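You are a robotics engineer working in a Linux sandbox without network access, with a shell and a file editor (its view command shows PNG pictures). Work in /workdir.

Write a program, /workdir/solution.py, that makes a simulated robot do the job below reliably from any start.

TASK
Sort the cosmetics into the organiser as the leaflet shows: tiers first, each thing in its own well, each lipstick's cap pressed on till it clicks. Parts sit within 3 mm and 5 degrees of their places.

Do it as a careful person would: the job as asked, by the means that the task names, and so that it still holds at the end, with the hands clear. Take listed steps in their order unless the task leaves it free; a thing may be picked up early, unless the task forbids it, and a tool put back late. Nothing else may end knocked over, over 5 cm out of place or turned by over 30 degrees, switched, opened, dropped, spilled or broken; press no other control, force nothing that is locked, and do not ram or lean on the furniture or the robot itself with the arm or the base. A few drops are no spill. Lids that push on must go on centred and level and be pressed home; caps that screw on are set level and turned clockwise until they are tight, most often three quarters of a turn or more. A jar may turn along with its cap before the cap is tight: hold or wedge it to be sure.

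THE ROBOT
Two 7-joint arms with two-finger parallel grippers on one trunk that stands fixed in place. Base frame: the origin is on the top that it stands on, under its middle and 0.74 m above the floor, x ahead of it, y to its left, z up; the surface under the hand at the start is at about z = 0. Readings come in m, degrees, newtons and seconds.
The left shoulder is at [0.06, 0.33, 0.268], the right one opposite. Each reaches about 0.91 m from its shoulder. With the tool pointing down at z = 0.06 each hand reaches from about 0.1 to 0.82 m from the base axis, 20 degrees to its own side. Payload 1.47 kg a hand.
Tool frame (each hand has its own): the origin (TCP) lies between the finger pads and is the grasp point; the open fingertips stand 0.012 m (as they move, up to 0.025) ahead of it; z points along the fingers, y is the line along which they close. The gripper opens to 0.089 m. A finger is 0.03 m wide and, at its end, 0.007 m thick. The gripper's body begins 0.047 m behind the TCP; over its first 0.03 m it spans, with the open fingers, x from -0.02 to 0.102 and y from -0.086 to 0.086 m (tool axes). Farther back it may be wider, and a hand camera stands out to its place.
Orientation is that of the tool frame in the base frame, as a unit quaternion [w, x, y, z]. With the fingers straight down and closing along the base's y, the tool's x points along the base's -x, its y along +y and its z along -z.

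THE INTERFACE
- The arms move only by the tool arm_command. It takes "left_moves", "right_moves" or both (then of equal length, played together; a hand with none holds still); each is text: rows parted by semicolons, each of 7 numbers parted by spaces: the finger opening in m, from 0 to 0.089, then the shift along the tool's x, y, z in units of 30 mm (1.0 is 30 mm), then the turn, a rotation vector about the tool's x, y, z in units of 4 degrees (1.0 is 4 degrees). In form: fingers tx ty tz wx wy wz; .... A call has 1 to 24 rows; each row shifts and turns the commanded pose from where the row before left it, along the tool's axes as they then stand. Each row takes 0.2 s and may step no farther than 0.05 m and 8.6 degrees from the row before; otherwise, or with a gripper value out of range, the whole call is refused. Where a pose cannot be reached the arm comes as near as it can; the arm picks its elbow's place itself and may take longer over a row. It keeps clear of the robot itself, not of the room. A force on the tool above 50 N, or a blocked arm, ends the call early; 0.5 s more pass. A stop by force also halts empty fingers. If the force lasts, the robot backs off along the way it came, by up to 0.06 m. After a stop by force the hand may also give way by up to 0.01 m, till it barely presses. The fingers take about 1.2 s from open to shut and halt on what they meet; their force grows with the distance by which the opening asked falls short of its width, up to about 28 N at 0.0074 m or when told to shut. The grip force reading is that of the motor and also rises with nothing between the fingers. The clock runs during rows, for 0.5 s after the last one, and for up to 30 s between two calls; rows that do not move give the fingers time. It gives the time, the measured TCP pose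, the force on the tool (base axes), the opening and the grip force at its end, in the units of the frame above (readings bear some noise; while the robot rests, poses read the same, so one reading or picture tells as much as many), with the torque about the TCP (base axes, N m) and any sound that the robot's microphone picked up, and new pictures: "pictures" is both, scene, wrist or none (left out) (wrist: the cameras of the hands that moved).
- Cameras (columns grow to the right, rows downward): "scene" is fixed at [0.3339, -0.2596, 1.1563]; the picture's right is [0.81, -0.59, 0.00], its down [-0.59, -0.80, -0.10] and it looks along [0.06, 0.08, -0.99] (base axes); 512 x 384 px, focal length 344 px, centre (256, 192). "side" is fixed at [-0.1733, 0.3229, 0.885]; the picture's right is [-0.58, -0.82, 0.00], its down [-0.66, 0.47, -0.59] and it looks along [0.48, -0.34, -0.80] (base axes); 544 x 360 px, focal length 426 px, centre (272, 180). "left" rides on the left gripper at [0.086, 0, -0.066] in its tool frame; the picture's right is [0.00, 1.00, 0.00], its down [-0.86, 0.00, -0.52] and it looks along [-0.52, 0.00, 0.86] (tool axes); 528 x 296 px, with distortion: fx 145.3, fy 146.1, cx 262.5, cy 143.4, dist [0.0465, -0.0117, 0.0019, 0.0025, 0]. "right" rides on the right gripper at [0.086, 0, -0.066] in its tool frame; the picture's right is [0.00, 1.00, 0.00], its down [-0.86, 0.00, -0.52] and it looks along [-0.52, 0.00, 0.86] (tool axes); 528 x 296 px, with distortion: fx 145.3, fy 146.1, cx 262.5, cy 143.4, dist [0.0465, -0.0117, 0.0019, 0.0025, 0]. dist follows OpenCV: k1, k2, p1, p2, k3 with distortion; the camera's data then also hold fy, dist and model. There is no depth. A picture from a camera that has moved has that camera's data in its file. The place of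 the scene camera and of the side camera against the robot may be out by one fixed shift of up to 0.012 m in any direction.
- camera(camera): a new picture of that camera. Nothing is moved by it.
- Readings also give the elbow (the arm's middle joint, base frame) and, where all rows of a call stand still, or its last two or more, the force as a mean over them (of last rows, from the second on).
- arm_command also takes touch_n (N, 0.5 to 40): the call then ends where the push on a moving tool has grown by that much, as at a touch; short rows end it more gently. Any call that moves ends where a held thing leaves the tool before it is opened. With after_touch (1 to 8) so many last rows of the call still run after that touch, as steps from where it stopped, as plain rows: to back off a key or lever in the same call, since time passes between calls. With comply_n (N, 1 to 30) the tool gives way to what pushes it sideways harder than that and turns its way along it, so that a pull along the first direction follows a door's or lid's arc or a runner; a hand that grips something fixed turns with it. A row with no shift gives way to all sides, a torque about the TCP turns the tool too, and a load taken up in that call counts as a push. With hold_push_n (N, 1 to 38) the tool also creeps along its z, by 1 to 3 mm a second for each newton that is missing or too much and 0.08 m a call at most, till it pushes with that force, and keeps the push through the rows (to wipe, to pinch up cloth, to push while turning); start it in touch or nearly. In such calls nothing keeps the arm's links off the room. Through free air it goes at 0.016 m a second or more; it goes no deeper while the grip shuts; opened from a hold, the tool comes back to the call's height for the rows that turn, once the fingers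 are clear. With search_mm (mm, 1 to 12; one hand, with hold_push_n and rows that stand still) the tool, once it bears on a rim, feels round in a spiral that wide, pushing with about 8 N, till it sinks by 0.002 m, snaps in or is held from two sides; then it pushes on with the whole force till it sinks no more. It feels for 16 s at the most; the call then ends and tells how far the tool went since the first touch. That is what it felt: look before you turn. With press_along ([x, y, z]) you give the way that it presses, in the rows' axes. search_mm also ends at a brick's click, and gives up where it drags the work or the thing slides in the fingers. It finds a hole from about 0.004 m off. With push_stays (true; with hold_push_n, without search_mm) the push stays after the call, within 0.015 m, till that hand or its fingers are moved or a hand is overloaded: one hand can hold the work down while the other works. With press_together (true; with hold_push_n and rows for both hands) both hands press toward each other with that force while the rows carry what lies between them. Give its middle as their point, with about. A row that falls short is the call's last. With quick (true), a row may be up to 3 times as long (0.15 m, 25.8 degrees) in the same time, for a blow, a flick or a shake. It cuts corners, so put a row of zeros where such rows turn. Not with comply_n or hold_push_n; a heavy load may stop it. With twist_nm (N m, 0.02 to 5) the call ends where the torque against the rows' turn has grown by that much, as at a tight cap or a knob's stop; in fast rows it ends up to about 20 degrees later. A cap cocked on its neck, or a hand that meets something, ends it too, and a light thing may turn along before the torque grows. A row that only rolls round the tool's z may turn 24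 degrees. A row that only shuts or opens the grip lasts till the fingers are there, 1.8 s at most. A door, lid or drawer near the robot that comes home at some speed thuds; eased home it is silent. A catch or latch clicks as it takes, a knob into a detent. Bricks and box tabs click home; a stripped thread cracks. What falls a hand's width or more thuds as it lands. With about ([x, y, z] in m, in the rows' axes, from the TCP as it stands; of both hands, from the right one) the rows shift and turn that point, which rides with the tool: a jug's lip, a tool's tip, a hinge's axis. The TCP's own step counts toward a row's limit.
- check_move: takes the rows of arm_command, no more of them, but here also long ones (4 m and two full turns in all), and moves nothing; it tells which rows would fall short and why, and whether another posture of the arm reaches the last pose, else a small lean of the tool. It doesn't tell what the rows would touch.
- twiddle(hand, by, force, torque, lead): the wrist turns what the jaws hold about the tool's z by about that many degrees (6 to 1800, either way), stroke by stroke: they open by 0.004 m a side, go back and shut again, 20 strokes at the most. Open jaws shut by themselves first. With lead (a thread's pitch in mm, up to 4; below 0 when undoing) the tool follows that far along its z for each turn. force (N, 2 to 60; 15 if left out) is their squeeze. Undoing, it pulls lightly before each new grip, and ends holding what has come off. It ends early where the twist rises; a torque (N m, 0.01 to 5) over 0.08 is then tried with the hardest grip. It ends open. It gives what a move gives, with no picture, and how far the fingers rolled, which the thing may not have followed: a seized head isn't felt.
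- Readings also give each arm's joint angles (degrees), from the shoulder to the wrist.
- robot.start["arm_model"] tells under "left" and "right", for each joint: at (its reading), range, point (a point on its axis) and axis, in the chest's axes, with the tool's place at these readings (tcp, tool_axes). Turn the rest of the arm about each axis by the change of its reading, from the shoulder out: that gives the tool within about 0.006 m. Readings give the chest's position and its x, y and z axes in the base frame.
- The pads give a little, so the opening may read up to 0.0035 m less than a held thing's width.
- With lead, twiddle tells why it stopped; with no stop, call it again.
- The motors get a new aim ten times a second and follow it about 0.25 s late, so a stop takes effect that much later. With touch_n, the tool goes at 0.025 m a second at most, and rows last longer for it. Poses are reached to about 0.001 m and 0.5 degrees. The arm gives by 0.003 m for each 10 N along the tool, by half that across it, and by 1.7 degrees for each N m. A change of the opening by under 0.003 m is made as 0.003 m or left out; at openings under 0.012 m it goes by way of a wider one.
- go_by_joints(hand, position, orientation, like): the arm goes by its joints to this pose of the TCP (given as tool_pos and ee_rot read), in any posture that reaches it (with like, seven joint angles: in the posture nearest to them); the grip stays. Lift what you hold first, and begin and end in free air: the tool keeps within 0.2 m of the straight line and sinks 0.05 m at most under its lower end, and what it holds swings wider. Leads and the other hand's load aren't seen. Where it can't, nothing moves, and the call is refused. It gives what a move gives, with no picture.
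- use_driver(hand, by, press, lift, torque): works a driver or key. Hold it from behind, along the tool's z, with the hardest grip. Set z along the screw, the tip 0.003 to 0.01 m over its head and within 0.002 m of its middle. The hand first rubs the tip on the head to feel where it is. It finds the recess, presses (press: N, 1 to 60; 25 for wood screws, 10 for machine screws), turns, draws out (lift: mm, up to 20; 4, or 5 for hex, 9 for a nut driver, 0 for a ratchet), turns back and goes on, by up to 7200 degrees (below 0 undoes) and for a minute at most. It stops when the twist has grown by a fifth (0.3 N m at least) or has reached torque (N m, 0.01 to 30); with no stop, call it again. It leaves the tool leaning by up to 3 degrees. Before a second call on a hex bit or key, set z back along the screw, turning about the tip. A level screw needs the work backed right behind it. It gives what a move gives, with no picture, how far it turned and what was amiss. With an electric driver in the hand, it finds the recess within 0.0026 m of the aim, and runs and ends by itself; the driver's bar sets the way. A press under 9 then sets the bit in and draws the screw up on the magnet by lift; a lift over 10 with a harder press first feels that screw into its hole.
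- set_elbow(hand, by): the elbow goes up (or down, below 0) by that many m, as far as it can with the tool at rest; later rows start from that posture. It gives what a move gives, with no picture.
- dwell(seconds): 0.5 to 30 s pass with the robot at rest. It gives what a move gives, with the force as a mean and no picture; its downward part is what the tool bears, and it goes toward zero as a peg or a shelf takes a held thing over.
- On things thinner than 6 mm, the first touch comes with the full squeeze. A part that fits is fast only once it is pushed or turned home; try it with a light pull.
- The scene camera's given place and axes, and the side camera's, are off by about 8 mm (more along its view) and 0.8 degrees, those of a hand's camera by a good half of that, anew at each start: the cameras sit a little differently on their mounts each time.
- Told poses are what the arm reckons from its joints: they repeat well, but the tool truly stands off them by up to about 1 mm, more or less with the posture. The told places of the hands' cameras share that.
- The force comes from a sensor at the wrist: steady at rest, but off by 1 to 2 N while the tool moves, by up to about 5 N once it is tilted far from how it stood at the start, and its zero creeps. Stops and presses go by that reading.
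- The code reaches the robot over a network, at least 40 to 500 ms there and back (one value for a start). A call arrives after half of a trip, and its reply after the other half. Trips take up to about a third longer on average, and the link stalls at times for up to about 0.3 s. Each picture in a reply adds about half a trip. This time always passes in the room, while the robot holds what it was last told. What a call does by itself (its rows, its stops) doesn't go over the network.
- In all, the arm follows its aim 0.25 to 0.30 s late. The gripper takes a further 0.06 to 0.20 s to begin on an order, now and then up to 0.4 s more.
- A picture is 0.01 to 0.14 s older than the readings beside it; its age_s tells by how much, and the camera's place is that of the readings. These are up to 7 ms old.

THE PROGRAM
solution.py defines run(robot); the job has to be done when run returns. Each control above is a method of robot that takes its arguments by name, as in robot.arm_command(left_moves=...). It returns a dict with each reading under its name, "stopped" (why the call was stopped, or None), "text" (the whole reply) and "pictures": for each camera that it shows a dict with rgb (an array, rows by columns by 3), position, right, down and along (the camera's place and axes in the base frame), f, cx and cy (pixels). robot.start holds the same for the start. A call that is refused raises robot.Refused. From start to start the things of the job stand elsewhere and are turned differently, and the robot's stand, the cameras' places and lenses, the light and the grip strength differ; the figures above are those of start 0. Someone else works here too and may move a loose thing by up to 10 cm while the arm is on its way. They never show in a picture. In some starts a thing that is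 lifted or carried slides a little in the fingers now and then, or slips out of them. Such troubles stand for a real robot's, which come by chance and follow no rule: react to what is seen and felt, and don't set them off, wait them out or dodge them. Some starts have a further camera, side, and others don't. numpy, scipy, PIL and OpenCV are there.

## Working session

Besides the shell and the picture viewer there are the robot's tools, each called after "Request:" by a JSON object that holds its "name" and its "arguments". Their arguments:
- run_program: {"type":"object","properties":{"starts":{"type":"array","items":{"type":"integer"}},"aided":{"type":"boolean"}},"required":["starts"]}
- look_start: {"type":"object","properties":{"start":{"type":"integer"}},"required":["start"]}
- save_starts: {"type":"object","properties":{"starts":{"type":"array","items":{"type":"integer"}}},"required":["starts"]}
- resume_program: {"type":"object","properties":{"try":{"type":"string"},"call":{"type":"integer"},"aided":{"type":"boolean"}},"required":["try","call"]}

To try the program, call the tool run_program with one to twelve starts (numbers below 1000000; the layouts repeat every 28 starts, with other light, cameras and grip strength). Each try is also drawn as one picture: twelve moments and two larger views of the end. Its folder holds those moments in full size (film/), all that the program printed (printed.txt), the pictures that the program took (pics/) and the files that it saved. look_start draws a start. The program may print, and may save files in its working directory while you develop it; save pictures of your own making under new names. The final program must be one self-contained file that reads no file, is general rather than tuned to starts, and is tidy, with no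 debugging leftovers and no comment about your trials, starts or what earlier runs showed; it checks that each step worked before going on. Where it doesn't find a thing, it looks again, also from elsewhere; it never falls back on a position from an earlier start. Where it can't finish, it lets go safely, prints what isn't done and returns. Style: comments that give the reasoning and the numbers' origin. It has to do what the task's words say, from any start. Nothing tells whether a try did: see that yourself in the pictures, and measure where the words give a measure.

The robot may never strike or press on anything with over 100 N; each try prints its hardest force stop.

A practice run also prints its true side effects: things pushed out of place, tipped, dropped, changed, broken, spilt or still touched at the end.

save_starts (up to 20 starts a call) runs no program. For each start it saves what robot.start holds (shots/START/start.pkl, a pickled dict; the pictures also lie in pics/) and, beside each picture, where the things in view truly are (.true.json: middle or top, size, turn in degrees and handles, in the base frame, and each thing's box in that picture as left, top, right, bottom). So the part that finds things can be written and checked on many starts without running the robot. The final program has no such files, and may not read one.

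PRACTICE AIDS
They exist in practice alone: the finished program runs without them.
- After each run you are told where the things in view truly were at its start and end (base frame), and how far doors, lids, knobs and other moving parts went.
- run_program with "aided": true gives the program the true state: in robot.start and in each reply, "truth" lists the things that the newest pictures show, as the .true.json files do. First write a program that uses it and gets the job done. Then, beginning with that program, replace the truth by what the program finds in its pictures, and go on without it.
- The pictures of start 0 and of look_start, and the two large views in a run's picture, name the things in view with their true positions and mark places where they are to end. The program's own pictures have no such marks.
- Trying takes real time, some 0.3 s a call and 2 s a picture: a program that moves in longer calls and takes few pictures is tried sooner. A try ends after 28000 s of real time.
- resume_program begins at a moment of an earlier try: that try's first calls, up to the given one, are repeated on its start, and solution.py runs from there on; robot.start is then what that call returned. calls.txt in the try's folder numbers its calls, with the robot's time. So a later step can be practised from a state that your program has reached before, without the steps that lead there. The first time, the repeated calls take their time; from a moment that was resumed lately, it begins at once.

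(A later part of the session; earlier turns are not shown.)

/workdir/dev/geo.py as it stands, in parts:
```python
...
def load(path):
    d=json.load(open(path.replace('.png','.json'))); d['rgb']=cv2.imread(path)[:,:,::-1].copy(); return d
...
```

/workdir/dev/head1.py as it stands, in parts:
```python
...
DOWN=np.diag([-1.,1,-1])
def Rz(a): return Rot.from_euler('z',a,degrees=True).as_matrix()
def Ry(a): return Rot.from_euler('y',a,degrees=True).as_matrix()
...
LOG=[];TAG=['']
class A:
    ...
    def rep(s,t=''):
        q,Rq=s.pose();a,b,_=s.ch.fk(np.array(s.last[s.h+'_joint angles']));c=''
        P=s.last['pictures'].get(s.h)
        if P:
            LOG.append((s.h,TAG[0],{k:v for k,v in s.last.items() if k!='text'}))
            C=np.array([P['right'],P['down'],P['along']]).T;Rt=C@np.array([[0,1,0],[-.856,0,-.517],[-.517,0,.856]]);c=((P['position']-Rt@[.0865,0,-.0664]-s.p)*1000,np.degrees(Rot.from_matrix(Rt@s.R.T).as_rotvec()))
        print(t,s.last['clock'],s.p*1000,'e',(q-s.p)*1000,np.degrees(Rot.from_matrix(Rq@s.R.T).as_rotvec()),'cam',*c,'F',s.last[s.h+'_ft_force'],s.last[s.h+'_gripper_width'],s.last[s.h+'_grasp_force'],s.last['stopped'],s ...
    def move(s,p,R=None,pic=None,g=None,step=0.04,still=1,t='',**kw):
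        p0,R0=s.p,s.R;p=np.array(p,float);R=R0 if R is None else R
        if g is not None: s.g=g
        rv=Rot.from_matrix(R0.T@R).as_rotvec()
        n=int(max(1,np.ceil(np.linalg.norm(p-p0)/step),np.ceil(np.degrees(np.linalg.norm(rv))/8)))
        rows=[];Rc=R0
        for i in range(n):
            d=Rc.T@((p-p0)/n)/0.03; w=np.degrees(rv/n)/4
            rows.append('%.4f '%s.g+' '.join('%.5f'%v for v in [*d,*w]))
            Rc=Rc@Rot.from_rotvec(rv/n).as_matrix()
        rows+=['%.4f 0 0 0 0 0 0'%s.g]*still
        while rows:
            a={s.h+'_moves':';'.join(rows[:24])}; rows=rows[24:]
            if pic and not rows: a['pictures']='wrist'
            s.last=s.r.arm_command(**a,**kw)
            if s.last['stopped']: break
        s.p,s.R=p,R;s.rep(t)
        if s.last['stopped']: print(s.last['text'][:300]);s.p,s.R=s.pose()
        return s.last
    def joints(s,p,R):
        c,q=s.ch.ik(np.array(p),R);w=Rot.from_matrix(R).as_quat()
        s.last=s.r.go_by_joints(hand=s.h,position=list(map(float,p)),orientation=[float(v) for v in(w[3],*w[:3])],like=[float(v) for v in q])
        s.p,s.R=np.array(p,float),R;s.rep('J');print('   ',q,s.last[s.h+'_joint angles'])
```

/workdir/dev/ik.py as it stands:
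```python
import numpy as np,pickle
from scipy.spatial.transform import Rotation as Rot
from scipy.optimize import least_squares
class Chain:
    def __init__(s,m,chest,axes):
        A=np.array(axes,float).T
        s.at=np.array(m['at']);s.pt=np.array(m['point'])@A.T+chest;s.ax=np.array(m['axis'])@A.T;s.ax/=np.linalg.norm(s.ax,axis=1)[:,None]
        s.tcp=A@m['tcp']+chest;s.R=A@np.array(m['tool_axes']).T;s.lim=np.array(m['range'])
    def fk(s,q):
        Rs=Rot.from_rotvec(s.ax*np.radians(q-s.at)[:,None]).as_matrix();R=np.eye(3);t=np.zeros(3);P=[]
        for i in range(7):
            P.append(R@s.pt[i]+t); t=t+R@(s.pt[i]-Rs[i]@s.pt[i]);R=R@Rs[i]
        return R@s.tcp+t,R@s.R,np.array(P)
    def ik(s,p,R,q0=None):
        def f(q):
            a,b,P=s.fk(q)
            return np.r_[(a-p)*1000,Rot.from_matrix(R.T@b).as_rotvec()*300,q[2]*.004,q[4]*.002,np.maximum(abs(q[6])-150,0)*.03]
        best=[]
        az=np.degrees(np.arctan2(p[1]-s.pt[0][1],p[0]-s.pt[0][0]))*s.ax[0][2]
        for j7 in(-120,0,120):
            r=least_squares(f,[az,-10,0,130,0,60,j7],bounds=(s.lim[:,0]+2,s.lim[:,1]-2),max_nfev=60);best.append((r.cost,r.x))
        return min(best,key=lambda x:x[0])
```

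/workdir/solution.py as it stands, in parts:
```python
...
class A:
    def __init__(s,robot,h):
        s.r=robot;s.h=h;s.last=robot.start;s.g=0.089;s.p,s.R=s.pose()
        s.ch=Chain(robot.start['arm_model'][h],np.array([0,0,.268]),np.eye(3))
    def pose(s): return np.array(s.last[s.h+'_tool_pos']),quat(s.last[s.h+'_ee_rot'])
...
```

Request:
{"name": "run_program", "arguments": {"starts": [0]}}

```text
start 0: the program ran to its end; ended at 73 s after 53 calls; force stops 0; side effects: none; picture: runs/005_start0/film.png
truly, at the start (base frame, m): low tier middle [0.333, -0.354, 0.013], turned 3.0 degrees; lipstick middle [0.255, 0.254, 0.038], turned -75.0 degrees; lipstick middle [0.193, 0.238, 0.038], turned -75.0 degrees; lipstick middle [0.225, 0.114, 0.038], turned -75.0 degrees; glitter pot middle [0.209, 0.176, 0.022], turned -75.0 degrees; hair wax pot middle [0.241, 0.052, 0.023], turned -75.0 degrees; middle tier middle [0.351, -0.451, 0.02], turned -12.0 degrees; cologne bottle middle [0.287, 0.13, 0.039], turned -75.0 degrees; primer bottle middle [0.271, 0.192, 0.045], turned -75.0 degrees; foundation bottle middle [0.5, 0.239, 0.047], turned -87.0 degrees; cleansing milk bottle middle [0.507, 0.111, 0.046], turned -87.0 degrees; high tier middle [0.425, -0.587, 0.028], turned 163.0 degrees; hand cream tube middle [0.568, 0.179, 0.053], turned -87.0 degrees; aloe gel bottle middle [0.571, 0.115, 0.06], turned -87.0 degrees; mascara middle [0.504, 0.175, 0.052], turned -87.0 degrees; blusher brush middle [0.51, 0.047, 0.055], turned -87.0 degrees
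truly, at the end (base frame, m): low tier middle [0.333, -0.354, 0.013], turned 3.0 degrees; lipstick middle [0.255, 0.254, 0.038], turned -75.0 degrees; lipstick middle [0.193, 0.238, 0.038], turned -75.0 degrees; lipstick middle [0.225, 0.114, 0.038], turned -75.0 degrees; glitter pot middle [0.209, 0.176, 0.022], turned -75.0 degrees; hair wax pot middle [0.241, 0.052, 0.023], turned -75.0 degrees; middle tier middle [0.351, -0.451, 0.02], turned -12.0 degrees; cologne bottle middle [0.287, 0.13, 0.039], turned -75.0 degrees; primer bottle middle [0.271, 0.192, 0.045], turned -75.0 degrees; foundation bottle middle [0.5, 0.239, 0.047], turned -87.0 degrees; cleansing milk bottle middle [0.507, 0.111, 0.046], turned -87.0 degrees; high tier middle [0.425, -0.587, 0.028], turned 163.0 degrees; hand cream tube middle [0.568, 0.179, 0.053], turned -87.0 degrees; aloe gel bottle middle [0.571, 0.115, 0.06], turned -87.0 degrees; mascara middle [0.504, 0.175, 0.052], turned -87.0 degrees; blusher brush middle [0.51, 0.047, 0.055], turned -87.0 degrees
ot 
clock: 61.3
left_tool_pos: [0.3004, 0.5002, 0.3004]
left_ee_rot: [-0.001, -0.706, 0.708, 0.0]
left_ft_force: [0.2, 0.1, -0.2]
left_ft_torque: [-0.01, 0.03, 0.0]
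left_gripper_width: 0.0888
left_grasp_force: 0.0
left_joint angles: [-33.2, -36.4, -1.6, 137.1, -0.9, 79.4, -124.5]
left_elbow: [-0.051, 0.
clock: 61.3
left_tool_pos: [0.3004, 0.5002, 0.3004]
left_ee_rot: [-0.001, -0.706, 0.708, 0.0]
left_ft_force: [0.2, 0.1, -0.2]
left_ft_torque: [-0.01, 0.03, 0.0]
left_gripper_width: 0.0888
left_grasp_force: 0.0
left_joint angles: [-33.2, -36.4, -1.6, 137.1, -0.9, 79.4, -124.5]
left_elbow: [-0.051, 0.2591, 0.5348]
right_tool_pos: [0.3301, -0.1599, 0.0346]
right_ee_rot: [-0.001, 0.0, 1.0, -0.001]
right_ft_force: [-0.9, -0.7, 2.1]
right_ft_torque: [0.01, 0.0, 0.0]
right_gripper_width: 0.0
right_grasp_force: 17.8
right_joint angles: [33.1, -3.4, -0.9, 159.7, -0.2, 23.9, -147.7]
right_elbow: [0.09, -0.312, 0.564]
right joints allow a turn about the tool's z of: [320.0, -30.0]
chest position: [0.0001, -0.0, 0.268]
chest axes: [[1.0, 0.0, 0.0], [0.0, 1.0, 0.0], [0.0, 0.0, 1.0]]
stopped in row 5 (right hand): the force on the tool changed by as much as was asked; the commanded pose now lies on the row's line, as far along as the tool got
 62.3 [ 330.1 -159.9   44.6] e [-0.2 -0.2 -0.2] [0. 0. 0.] cam [-0.45  0.06 -0.49] [-0.    0.01  0.07] F [0.0, -0.2, 0.0] 0.0 18.0 None 
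 64.4 [ 330. -160.  100.] e [-0.7  0.  -0.2] [ 0.1  -0.4   0.12] cam F [0.2, 0.1, -0.1] 0.0 17.9 None 
 66.0 [ 200. -160.  100.] e [-0.2  0.  -0.8] [ 0.06 -0.51  0.23] cam F [-0.3, -0.1, -0.1] 0.0 17.5 None 
 67.1 [ 200. -160.   35.] e [-0.2 -0.5 -0.9] [ 0.18 -0.19  0.12] cam F [-0.2, 0.0, 0.2] 0.0 18.2 None 
touch 70.1 [ 200. -160.   15.] e [0.3 0.  9.5] [ 0.18 -0.19  0.12] cam F [0.1, -0.2, 0.5] 0.0 17.3 stopped in row 12 (right hand): the force on the tool changed by as much as was asked; the commanded pose now lies on the row's line, as far along as the tool got 
clock: 70.1
left_tool_pos: [0.3004, 0.5002, 0.3004]
left_ee_rot: [-0.001, -0.706, 0.708, 0.0]
left_ft_force: [0.3, -0.1, -0.1]
left_ft_torque: [0.01, 0.04, -0.01]
left_gripper_width: 0.0888
left_grasp_force: 0.0
left_joint angles: [-33.2, -36.4, -1.6, 137.1, -0.9, 79.4, -124.5]
left_elbow: [-0.051, 
rest 71.5 [ 200.3 -160.    24.5] e [-0.1 -0.1  0. ] [0. 0. 0.] cam F [-0.3, -0.2, 0.0] 0.0 18.6 None 
 72.5 [ 200.3 -160.    34.5] e [-0.1  0.   0.2] [0. 0. 0.] cam [-0.15  0.24  0.11] [-0.02 -0.04  0.1 ] F [-0.1, -0.2, 0.2] 0.0 17.6 None
```

```bash
cd /workdir; grep -v '^away' runs/005*/printed.txt | grep -v -E '^(left|chest)' | sed 's/0.0888.*//; s/  */ /g' | cut -c1-220
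```

```text
J 2.8 [300. 500. 300.] e [0. 0.4 0.4] [-0.16 0. 0. ] cam F [0.2, -0.2, -0.2] 
 [ -35.3 -36.66 0. 137.39 -0.01 79.27 -125.3 ] [-33.4, -36.5, -1.5, 137.2, -0.8, 79.4, -124.5]
clock: 2.8
J 5.2 [ 350. -160. 100.] e [-0.1 0. -0.4] [-0.16 -0. 0.08] cam F [0.0, -0.3, 0.4] 
 [ 30.37 -12.99 -0. 154.23 0. 38.76 -59.64] [30.6, -12.9, -0.2, 154.2, -0.3, 38.8, -59.4]
still 6.2 [ 350. -160. 100.] e [ 0. 0.2 -0.3] [-0.16 -0. 0.08] cam [-0.05 0.15 -0.27] [-0.22 0.02 0.18] F [-0.5, 0.1, -0.1] 
still 7.2 [ 350. -160. 100.] e [-0.1 0.1 -0.3] [-0.16 -0. 0.08] cam [-0.05 0.14 -0.27] [-0.22 0.02 0.18] F [-0.1, 0.1, 0.0] 
still 8.2 [ 350. -160. 100.] e [-0.1 0.1 -0.3] [-0.16 -0. 0.08] cam [-0.05 0.14 -0.27] [-0.22 0.02 0.18] F [-0.3, 0.0, 0.0] 
back 10.7 [ 350. -160. 100.] e [-0.1 -0.3 0.3] [-0.16 -0. 0.08] cam [-0.1 -0.07 0.26] [-0.24 0.05 0.18] F [0.3, -0.2, 0.0] 
back 13.2 [ 350. -160. 100.] e [ 0.3 0.2 -0.3] [0. 0. 0.16] cam [-0.19 0.47 -0.17] [-0.03 0.04 0.18] F [-0.2, -0.5, -0.1] 
back 15.6 [ 350. -160. 100.] e [-0.3 -0.1 -0.4] [0. 0. 0.16] cam [-0.22 -0.02 -0.47] [-0.02 0.05 0.16] F [-0.1, -0.1, 0.0] 
back 17.6 [ 350. -160. 100.] e [-0.2 0.2 -0.4] [0. 0. 0.16] cam [-0.09 0.3 -0.3 ] [ 0. -0.03 0.18] F [0.2, 0.1, 0.0] 
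back 19.6 [ 350. -160. 100.] e [-0.2 -0.2 -0.2] [ 0.16 0. -0. ] cam [-0.33 0.04 -0.07] [0.04 0. 0.12] F [0.1, -0.1, 0.0] 
back 21.6 [ 350. -160. 100.] e [ 0.1 -0.5 -0.3] [-0. 0.16 0.16] cam [-0.23 -0.19 -0.12] [0.01 0.07 0.17] F [-0.2, 0.0, 0.0] 
x 22.7 [ 350.3 -160. 100. ] e [-0.3 -0.5 -0.2] [0. 0. 0.16] cam [-0.58 -0.17 -0.04] [0.03 0.01 0.16] F [-0.3, 0.2, 0.0] 
x 23.7 [ 350.6 -160. 100. ] e [ 0. 0.4 -0.2] [0. 0. 0.16] cam [ 0.01 0.51 -0.12] [0.01 0.01 0.15] F [-0.2, 0.1, -0.1] 
x 24.8 [ 350.9 -160. 100. ] e [-0.3 0.3 -0.2] [0. 0. 0.16] cam [-0.29 0.41 -0.12] [0.01 0.01 0.14] F [-0.2, 0.1, -0.3] 
x 25.8 [ 351.2 -160. 100. ] e [ 0.2 -0.3 -0.3] [0. 0. 0.16] cam [-0.02 -0.17 -0.34] [0.03 0.01 0.13] F [-0.3, 0.0, -0.6] 
x 26.8 [ 351.5 -160. 100. ] e [-0.2 -0.3 -0.3] [0. 0. 0.16] cam [-0.4 -0.18 -0.33] [0.02 0.01 0.14] F [-0.3, 0.1, -0.3] 
x 27.9 [ 351.8 -160. 100. ] e [-0.5 -0.3 -0.3] [0. 0. 0.16] cam [-0.7 -0.18 -0.43] [0.02 0.01 0.14] F [-0.2, 0.1, -0.3] 
y 28.9 [ 351.8 -159.7 100. ] e [ 0.1 0.2 -0.2] [0. 0. 0.16] cam [ 0.23 0.71 -0.21] [0. 0. 0.16] F [-0.2, 0.0, -0.1] 
y 29.9 [ 351.8 -159.4 100. ] e [ 0.1 -0.2 -0.2] [0. 0. 0.16] cam [ 0.12 0.31 -0.21] [0. 0.01 0.15] F [-0.3, 0.0, -0.2] 
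y 31.0 [ 351.8 -159.1 100. ] e [ 0.1 -0.5 -0.2] [0. 0. 0.16] cam [ 0.22 0.01 -0.21] [0. 0.01 0.15] F [-0.2, 0.0, -0.1] 
y 32.0 [ 351.8 -158.8 100. ] e [ 0.1 -0.8 -0.2] [0. 0. 0.16] cam [ 0.22 -0.29 -0.21] [0. 0. 0.15] F [-0.1, 0.0, -0.4] 
y 33.0 [ 351.8 -158.5 100. ] e [ 0.1 0.5 -0.3] [0. 0. 0.16] cam [-0.28 0.53 -0.45] [0.03 0.01 0.15] F [0.0, -0.3, -0.3] 
y 34.1 [ 351.8 -158.2 100. ] e [ 0.1 0.1 -0.3] [0. 0. 0.16] cam [-0.39 0.23 -0.45] [0.03 0.02 0.15] F [-0.1, 0.0, -0.4] 
z 35.5 [ 351.8 -158.2 95. ] e [ 0. 0.1 -0.6] [0. 0. 0.16] cam [-0.16 0.22 -0.53] [0.02 0.01 0.16] F [-0.2, 0.0, -0.2] 
z 36.9 [ 351.8 -158.2 90. ] e [-0.3 -0.3 -0.9] [0. 0. 0.16] cam [-0.42 0.2 -0.5 ] [-0. 0.04 0.15] F [-0.4, 0.2, 0.0] 
z 38.4 [ 351.8 -158.2 85. ] e [ 0.2 0.2 -0.4] [0. 0. 0.16] cam [ 0.2 0.52 -0.43] [0.02 0.02 0.15] F [-0.1, -0.1, 0.2] 
slow 41.8 [ 350. -160. 100.] e [-0.1 0. -0.6] [0. 0. 0.16] cam [-0.08 0.23 -0.54] [0.03 0.01 0.15] F [-0.4, 0.0, 0.0] 
slow 45.2 [ 350. -160. 100.] e [-0.1 -0.1 -0.2] [0. 0. 0.16] cam [-0.17 0.14 -0.04] [ 0.03 -0. 0.15] F [-0.1, 0.0, 0.3] 
slow 48.7 [ 350. -160. 100.] e [ 0. -0.3 -0.3] [0. 0. 0.16] cam [-0.08 0.03 -0.34] [0.03 0.01 0.15] F [0.1, 0.0, 0.2] 
J 51.2 [450. 100. 200.] e [0.2 0.3 0. ] [-0.23 0. 0.23] cam F [0.1, -0.4, -0.2] 
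 [ 47.79 22.53 -0. 92.01 -0. 65.46 -132.22] [45.6, 22.8, 2.8, 91.6, -1.4, 65.8, -131.5]
 52.2 [450. 100. 200.] e [ 0.2 -0.1 -0.1] [-0.23 0. 0.11] cam [ 0.1 0.32 -0.32] [-0.24 0.01 0.2 ] F [-0.2, -0.3, -0.2] 
 53.4 [450. 100. 150.] e [ 0.1 0.2 -0.1] [-0.23 0. 0.11] cam [ 0.07 0.41 -0.05] [-0.24 0.03 0.19] F [0.1, 0.1, -0.2] 
J 55.7 [ 350. -160. 100.] e [-0.3 -0.4 -0.2] [-0.23 0. 0.11] cam F [0.0, -0.1, 0.1] 
 [ 30.38 -13. -0. 154.24 0. 38.76 -149.63] [32.2, -13.0, -1.8, 154.3, -0.9, 38.8, -149.0]
 56.7 [ 350. -160. 100.] e [-0.1 0. -0.2] [-0.23 0. 0.11] cam [-0.4 0.32 -0.09] [-0.24 -0. 0.19] F [-0.2, 0.1, 0.1] 
 57.7 [ 350. -160. 70.] e [-0.5 0. -0.2] [0. 0. 0.11] cam [-0.69 0.2 -0.49] [ 0.01 -0.01 0.19] F [0.2, -0.2, 0.2] 
 59.7 [ 330. -160. 40.] e [-0.2 -0.1 0.3] [-0.11 0.11 0. ] cam F [-0.4, -0.1, 0.1] 0.0 17.8 None 
touch 61.3 [ 330. -160. 20.] e [ 0.1 0.1 14.6] [-0.11 0.11 0. ] cam F [-0.9, -0.7, 2.1] 0.0 17.8 stopped in row 5 (right hand): the force on the tool changed by as much as was asked; the commanded pose now lies on the ro
clock: 61.3
clock: 61.3
right_tool_pos: [0.3301, -0.1599, 0.0346]
right_ee_rot: [-0.001, 0.0, 1.0, -0.001]
right_ft_force: [-0.9, -0.7, 2.1]
right_ft_torque: [0.01, 0.0, 0.0]
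right_gripper_width: 0.0
right_grasp_force: 17.8
right_joint angles: [33.1, -3.4, -0.9, 159.7, -0.2, 23.9, -147.7]
right_elbow: [0.09, -0.312, 0.564]
right joints allow a turn about the tool's z of: [320.0, -30.0]
stopped in row 5 (right hand): the force on the tool changed by as much as was asked; the commanded pose now lies on the row's line, as far along as the tool got
 62.3 [ 330.1 -159.9 44.6] e [-0.2 -0.2 -0.2] [0. 0. 0.] cam [-0.45 0.06 -0.49] [-0. 0.01 0.07] F [0.0, -0.2, 0.0] 0.0 18.0 None 
 64.4 [ 330. -160. 100.] e [-0.7 0. -0.2] [ 0.1 -0.4 0.12] cam F [0.2, 0.1, -0.1] 0.0 17.9 None 
 66.0 [ 200. -160. 100.] e [-0.2 0. -0.8] [ 0.06 -0.51 0.23] cam F [-0.3, -0.1, -0.1] 0.0 17.5 None 
 67.1 [ 200. -160. 35.] e [-0.2 -0.5 -0.9] [ 0.18 -0.19 0.12] cam F [-0.2, 0.0, 0.2] 0.0 18.2 None 
touch 70.1 [ 200. -160. 15.] e [0.3 0. 9.5] [ 0.18 -0.19 0.12] cam F [0.1, -0.2, 0.5] 0.0 17.3 stopped in row 12 (right hand): the force on the tool changed by as much as was asked; the commanded pose now lies on the row
clock: 70.1
rest 71.5 [ 200.3 -160. 24.5] e [-0.1 -0.1 0. ] [0. 0. 0.] cam F [-0.3, -0.2, 0.0] 0.0 18.6 None 
 72.5 [ 200.3 -160. 34.5] e [-0.1 0. 0.2] [0. 0. 0.] cam [-0.15 0.24 0.11] [-0.02 -0.04 0.1 ] F [-0.1, -0.2, 0.2] 0.0 17.6 None 
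```

```bash
cd /workdir; sed -i "s/print(s.last\['text'\]\[:300\]);//; s/;print('   ',q,s.last\[s.h+'_joint angles'\])//; s/s.last\['stopped'\],s.last.get('sound','')/s.last[s.h+'_ft_torque'],(s.last['stopped'] or '')[:60],[l for l in s.last['text'].split(chr(10)) if not l.startswith(('left','right','chest','clock','stopped'))]/" dev/head1.py
cat dev/ik.py dev/head1.py - > solution.py <<'E'
def tip(g): return -0.0299+np.sqrt(.055**2-(g/2-.009)**2)
def run(robot):
    L=A(robot,'left');R=A(robot,'right')
    L.joints([0.3,0.6,0.3],Rz(90)@DOWN)
    for (x,y,a,h),ya,xs in (((.3324,-.35425,2.67,.025),180,.2774),((.35055,-.45033,-11.98,.04),180,.328),((.42486,-.58698,162.96,.055),0,.3786)):
        TAG[0]='tier'
        z=h-0.010+tip(.046)
        R.joints([x,y,0.15],Rz(a+ya)@DOWN)
        R.move([x,y,z],g=0.06,pic=1)
        R.move([x,y,z],g=0.0,still=4,t='grip')
        R.move([x,y,0.16],pic=1,still=3,t='lift')
        R.joints([xs,-.1598,0.16],Rz(-90.03+ya)@DOWN)
        R.move([xs,-.1598,z+0.026],pic=1,still=3)
        R.move([xs,-.1598,z+0.006],touch_n=4,step=.002,t='ins')
        R.move(R.p,still=3,t='rest')
        R.move(R.p,g=0.054,still=2,t='open')
        R.move(R.p+[0,0,.1],pic=1)
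    TAG[0]='org'
    for a,y in((-90,-.16),(0,-.16),(90,-.16),(180,-.16)):
        R.joints([.328,y,.12],Rz(a)@DOWN);R.move(R.p,g=0.089,still=2,pic=1)
    T={'pink':(.193,.238,.003,.021,.02),'red':(.255,.254,.003,.021,.02),'purple':(.225,.114,.003,.021,.02),'glitter':(.209,.176,.003,.031,.018),'wax':(.241,.052,.003,.037,.02),'cologne':(.287,.13,.003,.025,.05),'primer':(.271,.192,.003,.028,.06),'kabuki':(.303,.068,.003,.03,.02),
       'foundation':(.5,.239,.004,.032,.065),'milk':(.507,.111,.004,.036,.055),'tube':(.568,.179,.004,.026,.05),'aloe':(.571,.115,.004,.035,.09),'mascara':(.504,.175,.004,.019,.07),'blusher':(.51,.047,.004,.031,.055)}
    for n in ('aloe','blusher','tube','mascara','milk','foundation','kabuki','primer','cologne','red','purple','wax','glitter','pink'):
        x,y,z0,d,ht=T[n];TAG[0]=n;print('--',n)
        ya=(15 if z0<.0035 else 3)-90*(n in('aloe','blusher','tube','milk','mascara','foundation','kabuki','primer','cologne','red','pink','purple','wax','glitter'))
        z=z0+ht+tip(d)
        R.joints([x,y,.24],Rz(ya)@DOWN)
        R.move([x,y,.15 if z0>.0035 else .12],g=d+.014,still=2)
        R.move([x,y,z],pic=1)
        R.move([x,y,z],g=0,still=4,t='grip',pic=1)
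        R.move([x,y,.26],still=3,pic=1,t='lift')
        P=np.array([.40,-.37,0])
        R.joints(P+[0,0,.26],Rz(-90)@DOWN)
        R.move(P+[0,0,z-z0+.005])
        R.move(P+[0,0,z-z0-.004],touch_n=3,step=.001,t='down')
        zz=R.p[2]
        R.move(R.p,g=0.089,still=4)
        R.move(P+[0,0,.17]);
        R.joints(P+[0,0,.17],Rz(180)@DOWN)
        for tl,dx,dz in((0,0,.13),(30,-.0,.135),(50,.0,.14)):
            R.move(P+[dx,0,dz-(0.03 if ht<.03 else 0)],Rz(180)@Ry(-tl)@DOWN,pic=1)
        R.move(P+[0,0,.17],Rz(180)@DOWN)
        R.move(P+[0,0,.17],Rz(-90)@DOWN)
        R.move(P+[0,0,zz],g=d+.02)
        R.move(R.p,g=0,still=4)
        R.move(P+[0,0,.26])
        k=list(T).index(n);Q=np.array([.25+.07*(k%4),-.52-.06*(k//4),0])
        R.joints(Q+[0,0,.26],Rz(-180)@DOWN)
        R.move(Q+[0,0,zz+.004]);R.move(Q+[0,0,zz-.003],touch_n=3,step=.001)
        R.move(R.p,g=d+.012,still=3);R.move(Q+[0,0,.26])
    pickle.dump(LOG,open('log.pkl','wb'))
E
```

```text
(no output)
```

Request:
{"name": "run_program", "arguments": {"starts": [0]}}

```text
start 0: the program crashed; ended at 179 s after 88 calls; force stops 0; side effects: none; picture: runs/006_start0/film.png
truly, at the start (base frame, m): low tier middle [0.333, -0.354, 0.013], turned 3.0 degrees; lipstick middle [0.255, 0.254, 0.038], turned -75.0 degrees; lipstick middle [0.193, 0.238, 0.038], turned -75.0 degrees; lipstick middle [0.225, 0.114, 0.038], turned -75.0 degrees; glitter pot middle [0.209, 0.176, 0.022], turned -75.0 degrees; hair wax pot middle [0.241, 0.052, 0.023], turned -75.0 degrees; middle tier middle [0.351, -0.451, 0.02], turned -12.0 degrees; cologne bottle middle [0.287, 0.13, 0.039], turned -75.0 degrees; primer bottle middle [0.271, 0.192, 0.045], turned -75.0 degrees;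 foundation bottle middle [0.5, 0.239, 0.047], turned -87.0 degrees; cleansing milk bottle middle [0.507, 0.111, 0.046], turned -87.0 degrees; high tier middle [0.425, -0.587, 0.028], turned 163.0 degrees; hand cream tube middle [0.568, 0.179, 0.053], turned -87.0 degrees; aloe gel bottle middle [0.571, 0.115, 0.06], turned -87.0 degrees; mascara middle [0.504, 0.175, 0.052], turned -87.0 degrees; blusher brush middle [0.51, 0.047, 0.055], turned -87.0 degrees
truly, at the end (base frame, m): low tier middle [0.277, -0.16, 0.023], turned -90.0 degrees; lipstick middle [0.255, 0.254, 0.038], turned -75.0 degrees; lipstick middle [0.193, 0.238, 0.038], turned -75.0 degrees; lipstick middle [0.225, 0.114, 0.038], turned -75.0 degrees; glitter pot middle [0.209, 0.176, 0.022], turned -75.0 degrees; hair wax pot middle [0.241, 0.052, 0.023], turned -75.0 degrees; middle tier middle [0.328, -0.16, 0.03], turned -90.0 degrees; cologne bottle middle [0.287, 0.13, 0.039], turned -75.0 degrees; primer bottle middle [0.271, 0.192, 0.045], turned -75.0 degrees; foundation bottle middle [0.5, 0.239, 0.047], turned -87.0 degrees; cleansing milk bottle middle [0.507, 0.111, 0.046], turned -87.0 degrees; high tier middle [0.379, -0.159, 0.038], turned -90.0 degrees; hand cream tube middle [0.568, 0.179, 0.053], turned -87.0 degrees; aloe gel bottle middle [0.46, -0.64, 0.056], turned 180.0 degrees; mascara middle [0.504, 0.175, 0.052], turned -87.0 degrees; blusher brush middle [0.321, -0.701, 0.051], turned -179.0 degrees
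 e [-0.5  0.2 -0.3] [-0.19 -0.2   0.17] cam [-0.96  0.34 -0.21] [-0.16 -0.19  0.22] F [-0.3, 0.1, 0.2] 0.0888 0.2 [0.0, -0.05, 0.0]  []
 156.9 [ 400. -370.  140.] e [0.5 0.  0.5] [-0.1   0.05  0.05] cam [-0.07 -0.01  0.9 ] [-0.08  0.01  0.18] F [-0.2, 0.2, 0.0] 0.0888 0.0 [-0.01, 0.0, 0.01]  []
 159.1 [ 400. -370.  170.] e [ 0.  -0.5  0.1] [-0.23  0.11 -0.11] cam F [0.2, -0.3, 0.1] 0.0888 0.1 [0.05, 0.04, -0.01]  []
 162.3 [ 400. -370.  170.] e [ 0.4 -0.1  0.3] [-0.16  0.16 -0.16] cam F [0.3, -0.4, -0.1] 0.0888 0.2 [0.06, 0.05, -0.01]  []
 163.7 [ 400.  -370.    79.8] e [ 0.  -0.1 -0.3] [-0.16  0.16 -0.16] cam F [0.1, -0.3, 0.4] 0.0508 0.0 [0.05, 0.01, 0.0]  []
 165.9 [ 400.  -370.    79.8] e [-0.4 -0.4  0.3] [-0.16  0.16 -0.32] cam F [0.3, -0.1, 0.2] 0.03 28.1 [0.03, 0.05, 0.0]  []
 167.7 [ 400. -370.  260.] e [-0.4  0.  -0.1] [ 0.16  0.   -0.16] cam F [-0.3, 0.1, -0.1] 0.03 27.7 [0.0, -0.04, -0.01]  []
J 170.6 [ 320. -700.  260.] e [0.  0.1 0.1] [0.23 0.11 0.23] cam F [0.1, 0.2, 0.1] 0.03 28.1 [-0.02, 0.01, -0.01]  []
 173.1 [ 320.  -700.    83.8] e [ 0.1 -0.2  0.1] [0.23 0.11 0.23] cam F [0.2, -0.1, -0.1] 0.03 28.5 [0.04, 0.03, -0.01]  []
 175.3 [ 320.  -700.    76.8] e [-0.1 -0.4  2.8] [0.23 0.11 0.23] cam F [0.4, -0.3, 0.5] 0.03 28.4 [0.04, 0.04, 0.0] stopped in row 8 (right hand): the force on the tool changed []
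 176.9 [ 319.9 -700.4   79.6] e [0.  0.1 0. ] [0. 0. 0.] cam F [0.2, 0.0, 0.2] 0.0433 0.1 [0.01, 0.04, 0.01]  []
 178.7 [ 320. -700.  260.] e [-0.6  0.7  0.7] [ 0.   -0.11 -0.  ] cam F [0.0, 0.1, 0.2] 0.0433 0.1 [0.0, 0.01, 0.0]  []
-- tube
Traceback (most recent call last):
  File "solution.py", line 92, in run
    R.joints([x,y,.24],Rz(ya)@DOWN)
    ~~~~~~~~^^^^^^^^^^^^^^^^^^^^^^^
  File "solution.py", line 64, in joints
    s.last=s.r.go_by_joints(hand=s.h,position=list(map(float,p)),orientation=[float(v) for v in(w[3],*w[:3])],like=[float(v) for v in q])
           ~~~~~~~~~~~~~~~~^^^^^^^^^^^^^^^^^^^^^^^^^^^^^^^^^^^^^^^^^^^^^^^^^^^^^^^^^^^^^^^^^^^^^^^^^^^^^^^^^^^^^^^^^^^^^^^^^^^^^^^^^^^^^^
Refused: it found no way there; nothing moved
```

```bash
cd /workdir; grep -E '^(--|grip|lift|ins|rest|open|down)' runs/006*/printed.txt | sed 's/cam.*F/F/; s/  */ /g; s/stopped in row//; s/(right hand): the force on the tool change[a-z ]*//' | cut -c1-200
```

```text
grip 10.1 [ 332.4 -354.25 38.29] e [-0.5 0.45 -0.09] [ 0. 0. -0.26] F [0.3, -0.1, 0.1] 0.046 27.9 [0.06, -0.08, 0.01] []
lift 12.1 [ 332.4 -354.25 160. ] e [-0.3 -0.15 0.3 ] [-0. 0.11 -0.26] F [0.2, 0.0, -1.7] 0.046 28.2 [0.01, 0.02, 0.0] []
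ins 20.3 [ 277.4 -159.8 44.29] e [0.1 0.2 3.91] [ 0.16 -0. 0.03] F [-0.5, -0.3, 0.3] 0.046 27.6 [0.02, 0.0, 0.01]  11 []
rest 21.7 [ 277.5 -159.6 48.2] e [0. 0.1 0. ] [-0.08 0.08 0. ] F [-0.5, -0.3, 0.5] 0.046 27.2 [-0.04, 0.0, 0.01] []
open 23.3 [ 277.5 -159.6 48.2] e [0. 0. 0.] [-0.08 0.08 0. ] F [-0.2, -0.2, 0.1] 0.0536 0.1 [0.04, -0.03, 0.01] []
grip 31.9 [ 350.55 -450.33 53.29] e [-0.55 0.33 -0.29] [ 0.1 -0.13 -0.08] F [-0.5, 0.1, 0.1] 0.046 27.8 [0.12, -0.02, 0.02] []
lift 33.7 [ 350.55 -450.33 160. ] e [-0.75 0.33 0.1 ] [ 0.1 -0.13 -0.08] F [-0.2, 0.0, -2.6] 0.046 27.8 [-0.02, -0.04, -0.01] []
ins 41.1 [ 328. -159.8 59.29] e [ 0. 0.4 11.61] [-0.57 -0.08 -0.13] F [-0.4, -0.1, -2.6] 0.046 27.8 [0.01, -0.07, 0.01]  6 []
rest 42.5 [ 328. -159.4 70.9] e [0. 0. 0.5] [0.65 0.16 0.08] F [-0.2, 1.1, -1.9] 0.046 27.8 [-0.06, -0.05, 0.03] []
open 43.9 [ 328. -159.4 70.9] e [0. 0. 0.4] [0.65 0.16 0.08] F [-0.5, 0.1, -0.2] 0.0536 0.1 [-0.01, -0.07, 0.01] []
grip 52.5 [ 424.86 -586.98 68.29] e [-0.16 -0.32 -0.39] [-0.05 -0.34 0.13] F [-0.3, 0.5, -0.1] 0.046 28.0 [-0.03, -0.27, -0.01] []
lift 54.3 [ 424.86 -586.98 160. ] e [-0.66 0.28 0.1 ] [-0.05 -0.34 0.13] F [0.5, -0.1, -3.6] 0.046 28.0 [0.02, 0.07, -0.01] []
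ins 60.6 [ 378.6 -159.8 74.29] e [ 0.3 -0.3 3.51] [ 0.08 0.08 -0.13] F [0.4, -0.3, -3.2] 0.046 27.9 [0.2, -0.02, 0.1]  11 []
rest 62.0 [ 378.9 -160.1 77.8] e [0.1 0. 0. ] [0. 0. 0.] F [-0.5, -0.6, -2.1] 0.046 28.2 [-0.19, -0.03, -0.06] []
open 63.4 [ 378.9 -160.1 77.8] e [ 0.1 -0.1 0. ] [0. 0. 0.] F [-0.2, -0.1, 0.1] 0.0536 0.0 [0.02, -0.03, 0.0] []
-- aloe
grip 91.0 [571. 115. 118.44] e [-0.1 0.2 -0.24] [-0.16 -0. -0.08] F [0.0, 0.0, 0.0] 0.0269 27.8 [0.01, 0.02, -0.01] []
lift 93.0 [571. 115. 260.] e [ 0.4 -0.2 -0.5] [-0.16 -0. -0.08] F [0.0, 0.0, -0.9] 0.0269 27.9 [0.0, -0.01, -0.01] []
down 100.1 [ 400. -370. 110.44] e [0.2 0.1 3.76] [ 0.08 0.08 -0.16] F [-0.5, 0.2, 0.0] 0.0269 27.5 [-0.02, -0.01, 0.0]  9 []
-- blusher
grip 137.6 [510. 47. 83.71] e [-0.2 0.3 0.09] [-0.08 -0.08 0.08] F [0.1, -0.1, 0.5] 0.03 27.6 [0.02, 0.01, 0.0] []
lift 139.8 [510. 47. 260.] e [ 0. -0.1 0. ] [-0.08 -0.08 0.08] F [-0.2, -0.3, 0.0] 0.03 27.6 [0.05, -0.02, -0.01] []
down 146.0 [ 400. -370. 75.71] e [ 0.5 -0.1 4.09] [-0.08 -0.08 0.16] F [0.2, 0.1, 0.6] 0.03 28.0 [-0.01, 0.08, 0.0]  9 []
-- tube
```

```bash
cd /workdir; tail -3 runs/006*/calls.txt; python3 - <<'E'
s=open('solution.py').read()
a=s.index("    L.joints([0.3,0.6");b=s.index("    T={'pink'")
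s=s[:a]+s[b:]
s=s.replace("A(robot,'left');","0;").replace("robot.start['arm_model'][h]","MODEL[h]").replace("'aloe','blusher','tube','mascara','milk'","'tube','mascara','milk'",1)
import pickle
s=s.replace("LOG=[]","MODEL=%r\nLOG=[]"%pickle.load(open('shots/0/start.pkl','rb'))['arm_model'],1)
s=s.replace("R.joints([x,y,.24],Rz(ya)@DOWN)","R.move([.4,-.3,.26],Rz(-120)@DOWN);R.move([x,y,.24],Rz(ya)@DOWN);print('Q',R.last['right_joint angles']);R.joints([x,y,.24],Rz(ya)@DOWN)")
s=s.replace("R.joints(P+[0,0,.26],Rz(-90)@DOWN)","R.move(P+[0,0,.26],Rz(-90)@DOWN,step=.048);print('Q',R.last['right_joint angles'])")
s=s.replace("R.joints(Q+[0,0,.26],Rz(-180)@DOWN)","R.move(Q+[0,0,.26],Rz(-179)@DOWN,step=.048);print('Q',R.last['right_joint angles'])")
s=s.replace("    pickle.dump(LOG","        pickle.dump(LOG")
open('solution.py','w').write(s)
E
```

```text
85 175.3 s arm_command
86 176.9 s arm_command
87 178.7 s arm_command
```

Request:
{"name": "resume_program", "arguments": {"try": "006_start0", "call": 87}}

```text
start 0: the program crashed; ended at 186 s after 3 calls; force stops 0; side effects: none; picture: runs/007_start0/film.png
truly, at the start (base frame, m): low tier middle [0.333, -0.354, 0.013], turned 3.0 degrees; lipstick middle [0.255, 0.254, 0.038], turned -75.0 degrees; lipstick middle [0.193, 0.238, 0.038], turned -75.0 degrees; lipstick middle [0.225, 0.114, 0.038], turned -75.0 degrees; glitter pot middle [0.209, 0.176, 0.022], turned -75.0 degrees; hair wax pot middle [0.241, 0.052, 0.023], turned -75.0 degrees; middle tier middle [0.351, -0.451, 0.02], turned -12.0 degrees; cologne bottle middle [0.287, 0.13, 0.039], turned -75.0 degrees; primer bottle middle [0.271, 0.192, 0.045], turned -75.0 degrees; foundation bottle middle [0.5, 0.239,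 0.047], turned -87.0 degrees; cleansing milk bottle middle [0.507, 0.111, 0.046], turned -87.0 degrees; high tier middle [0.425, -0.587, 0.028], turned 163.0 degrees; hand cream tube middle [0.568, 0.179, 0.053], turned -87.0 degrees; aloe gel bottle middle [0.571, 0.115, 0.06], turned -87.0 degrees; mascara middle [0.504, 0.175, 0.052], turned -87.0 degrees; blusher brush middle [0.51, 0.047, 0.055], turned -87.0 degrees
truly, at the end (base frame, m): low tier middle [0.277, -0.16, 0.023], turned -90.0 degrees; lipstick middle [0.255, 0.254, 0.038], turned -75.0 degrees; lipstick middle [0.193, 0.238, 0.038], turned -75.0 degrees; lipstick middle [0.225, 0.114, 0.038], turned -75.0 degrees; glitter pot middle [0.209, 0.176, 0.022], turned -75.0 degrees; hair wax pot middle [0.241, 0.052, 0.023], turned -75.0 degrees; middle tier middle [0.328, -0.16, 0.03], turned -90.0 degrees; cologne bottle middle [0.287, 0.13, 0.039], turned -75.0 degrees; primer bottle middle [0.271, 0.192, 0.045], turned -75.0 degrees; foundation bottle middle [0.5, 0.239, 0.047], turned -87.0 degrees; cleansing milk bottle middle [0.507, 0.111, 0.046], turned -87.0 degrees; high tier middle [0.379, -0.159, 0.038], turned -90.0 degrees; hand cream tube middle [0.568, 0.179, 0.053], turned -87.0 degrees; aloe gel bottle middle [0.46, -0.64, 0.056], turned 180.0 degrees; mascara middle [0.504, 0.175, 0.052], turned -87.0 degrees; blusher brush middle [0.321, -0.701, 0.051], turned -179.0 degrees
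-- tube
 181.7 [ 400. -300.  260.] e [ 2.3  0.4 -2.6] [-0.14 -0.21 -0.25] cam F [-0.1, -0.3, 0.1] 0.0888 0.1 [0.06, 0.0, 0.0]  []
 185.2 [568. 179. 240.] e [ -7.7 -39.1  -3.3] [-0.4  -0.09 -2.84] cam F [-0.3, 0.0, 0.1] 0.0888 0.1 [0.01, -0.04, 0.0]  []
Q [36.3, 61.1, 32.6, 24.5, -28.7, 98.0, -40.9]
Traceback (most recent call last):
  File "solution.py", line 76, in run
    R.move([.4,-.3,.26],Rz(-120)@DOWN);R.move([x,y,.24],Rz(ya)@DOWN);print('Q',R.last['right_joint angles']);R.joints([x,y,.24],Rz(ya)@DOWN)
                                                                                                             ~~~~~~~~^^^^^^^^^^^^^^^^^^^^^^^
  File "solution.py", line 65, in joints
    s.last=s.r.go_by_joints(hand=s.h,position=list(map(float,p)),orientation=[float(v) for v in(w[3],*w[:3])],like=[float(v) for v in q])
           ~~~~~~~~~~~~~~~~^^^^^^^^^^^^^^^^^^^^^^^^^^^^^^^^^^^^^^^^^^^^^^^^^^^^^^^^^^^^^^^^^^^^^^^^^^^^^^^^^^^^^^^^^^^^^^^^^^^^^^^^^^^^^^
Refused: it found no way there; nothing moved
```

```bash
cd /workdir; ls runs; grep -E '^(--|grip|lift|Q|down)' runs/007*/printed.txt | sed 's/ e .*F/F/; s/  */ /g; s/stopped in row//; s/(right hand): the force on the tool change[a-z ]*//' | cut -c1-200
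```

```text
003_start0
004_start0
005_start0
006_start0
007_start0
-- tube
Q [36.3, 61.1, 32.6, 24.5, -28.7, 98.0, -40.9]
```

```bash
cd /workdir; python3 - <<'E'
s=open('solution.py').read()
s=s.replace("0;R=A","A(robot,'left');R=A")
s=s.replace("    for n in ('tube'","""    for n,(u,v) in (('tube',(.51,.047)),('foundation',(.40,.05))):
        x,y,z0,d,ht=T[n];z=z0+ht+tip(d);z1=.004 if n=='tube' else 0
        L.joints([x,y,.26],Rz(93)@DOWN);L.move([x,y,.15],g=d+.014);L.move([x,y,z]);L.move(L.p,g=0,still=4,t='grip');L.move([x,y,.24]);L.move([u,v,.24]);L.move([u,v,z+.004]);L.move([u,v,z-.008],touch_n=3,step=.001);L.move(L.p,g=d+.014,still=3);L.move([u,v,.26])
        T[n]=(u,v,z1+1e-6,d,ht)
    L.joints([.35,.45,.3],Rz(90)@DOWN)
    for n in ('tube'""")
s=s.replace("R.move([x,y,.24],Rz(ya)@DOWN);print('Q',R.last['right_joint angles']);R.joints([x,y,.24],Rz(ya)@DOWN)","R.move([x,y,.2],Rz(ya)@DOWN);print('Q',R.last['right_joint angles']);R.joints([x,y,.2],Rz(ya)@DOWN)")
s=s.replace("R.move([x,y,.26],still=3,pic=1,t='lift')","R.move([x,y,.22],still=3,pic=1,t='lift')")
s=s.replace("R.move([x,y,.15 if z0>.0035 else .12]","R.move([x,y,.15]")
open('solution.py','w').write(s)
E
```

```text
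(no output)
```

Request:
{"name": "resume_program", "arguments": {"try": "006_start0", "call": 87}}

```text
start 0: the program crashed; ended at 828 s after 310 calls; force stops 3, the hardest at 89 N; side effects: none; picture: runs/008_start0/film.png
truly, at the start (base frame, m): low tier middle [0.333, -0.354, 0.013], turned 3.0 degrees; lipstick middle [0.255, 0.254, 0.038], turned -75.0 degrees; lipstick middle [0.193, 0.238, 0.038], turned -75.0 degrees; lipstick middle [0.225, 0.114, 0.038], turned -75.0 degrees; glitter pot middle [0.209, 0.176, 0.022], turned -75.0 degrees; hair wax pot middle [0.241, 0.052, 0.023], turned -75.0 degrees; middle tier middle [0.351, -0.451, 0.02], turned -12.0 degrees; cologne bottle middle [0.287, 0.13, 0.039], turned -75.0 degrees; primer bottle middle [0.271, 0.192, 0.045], turned -75.0 degrees; foundation bottle middle [0.5, 0.239, 0.047], turned -87.0 degrees; cleansing milk bottle middle [0.507, 0.111, 0.046], turned -87.0 degrees; high tier middle [0.425, -0.587, 0.028], turned 163.0 degrees; hand cream tube middle [0.568, 0.179, 0.053], turned -87.0 degrees; aloe gel bottle middle [0.571, 0.115, 0.06], turned -87.0 degrees; mascara middle [0.504, 0.175, 0.052], turned -87.0 degrees; blusher brush middle [0.51, 0.047, 0.055], turned -87.0 degrees
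truly, at the end (base frame, m): low tier middle [0.277, -0.16, 0.023], turned -90.0 degrees; lipstick middle [0.32, -0.521, 0.035], turned -179.0 degrees; lipstick middle [0.193, 0.238, 0.038], turned -75.0 degrees; lipstick middle [0.391, -0.521, 0.035], turned -179.0 degrees; glitter pot middle [0.461, -0.519, 0.019], turned -179.0 degrees; hair wax pot middle [0.249, -0.582, 0.02], turned -175.0 degrees; middle tier middle [0.328, -0.16, 0.03], turned -90.0 degrees; cologne bottle middle [0.321, -0.58, 0.036], turned -179.0 degrees; primer bottle middle [0.39, -0.581, 0.042], turned -180.0 degrees; foundation bottle middle [0.25, -0.643, 0.043], turned 168.0 degrees; cleansing milk bottle middle [0.321, -0.64, 0.042], turned -179.0 degrees; high tier middle [0.379, -0.159, 0.038], turned -90.0 degrees; hand cream tube middle [0.391, -0.639, 0.049], turned -179.0 degrees; aloe gel bottle middle [0.46, -0.64, 0.056], turned 179.0 degrees; mascara middle [0.25, -0.7, 0.048], turned -179.0 degrees; blusher brush middle [0.321, -0.701, 0.051], turned -179.0 degrees
r: 2, the hardest at 89 N']
 814.5 [ 460. -520.  260.] e [-0.2 -0.3 -0.5] [0.   0.   0.03] cam F [-0.1, 0.1, 0.1] 0.0309 27.7 [-0.02, -0.01, -0.01]  ['stops so far: 2, the hardest at 89 N']
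Q [-8.7, -6.5, -16.0, 118.6, -1.9, 67.6, -24.9]
 816.6 [ 460.  -520.    46.6] e [-0.3 -0.5  5.9] [ 0.11  0.23 -0.08] cam F [0.3, 0.4, 1.5] 0.0309 28.2 [-0.09, 0.0, 0.0] stopped in row 7 (right hand): the force on the tool passed  ['stops so far: 3, the hardest at 89 N']
 818.0 [ 460.  -520.    39.6] e [-0.4 -0.7 12.7] [-0.23 -0.    0.  ] cam F [0.1, 0.2, 1.1] 0.0309 27.6 [-0.05, 0.0, 0.0] stopped in row 4 (right hand): the force on the tool changed ['stops so far: 3, the hardest at 89 N']
 819.8 [ 459.6 -520.7   52.3] e [0.  0.  0.2] [-0.11 -0.    0.  ] cam F [0.0, 0.0, 1.1] 0.0424 0.1 [0.0, 0.01, -0.01]  ['stops so far: 3, the hardest at 89 N']
 821.8 [ 460. -520.  260.] e [-0.8 -1.2  0.1] [0.11 0.   0.11] cam F [0.1, 0.0, 0.6] 0.0424 0.1 [0.0, 0.03, 0.0]  ['stops so far: 3, the hardest at 89 N']
-- pink
 824.2 [ 400. -300.  260.] e [-1.3 -1.   1. ] [0.26 0.02 0.16] cam F [-0.2, 0.0, 0.1] 0.0424 0.1 [0.01, -0.03, 0.0]  ['stops so far: 3, the hardest at 89 N']
 827.8 [193. 238. 200.] e [  3.8 -16.9   4.4] [ 0.25 -0.05 -1.19] cam F [-0.1, 0.4, 0.6] 0.0424 0.0 [-0.05, -0.01, -0.01]  ['stops so far: 3, the hardest at 89 N']
Q [45.9, 23.3, 36.1, 95.3, -14.8, 65.9, -18.1]
Traceback (most recent call last):
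  File "solution.py", line 81, in run
    R.move([.4,-.3,.26],Rz(-120)@DOWN);R.move([x,y,.2],Rz(ya)@DOWN);print('Q',R.last['right_joint angles']);R.joints([x,y,.2],Rz(ya)@DOWN)
                                                                                                            ~~~~~~~~^^^^^^^^^^^^^^^^^^^^^^
  File "solution.py", line 65, in joints
    s.last=s.r.go_by_joints(hand=s.h,position=list(map(float,p)),orientation=[float(v) for v in(w[3],*w[:3])],like=[float(v) for v in q])
           ~~~~~~~~~~~~~~~~^^^^^^^^^^^^^^^^^^^^^^^^^^^^^^^^^^^^^^^^^^^^^^^^^^^^^^^^^^^^^^^^^^^^^^^^^^^^^^^^^^^^^^^^^^^^^^^^^^^^^^^^^^^^^^
Refused: it found no way there; nothing moved
```

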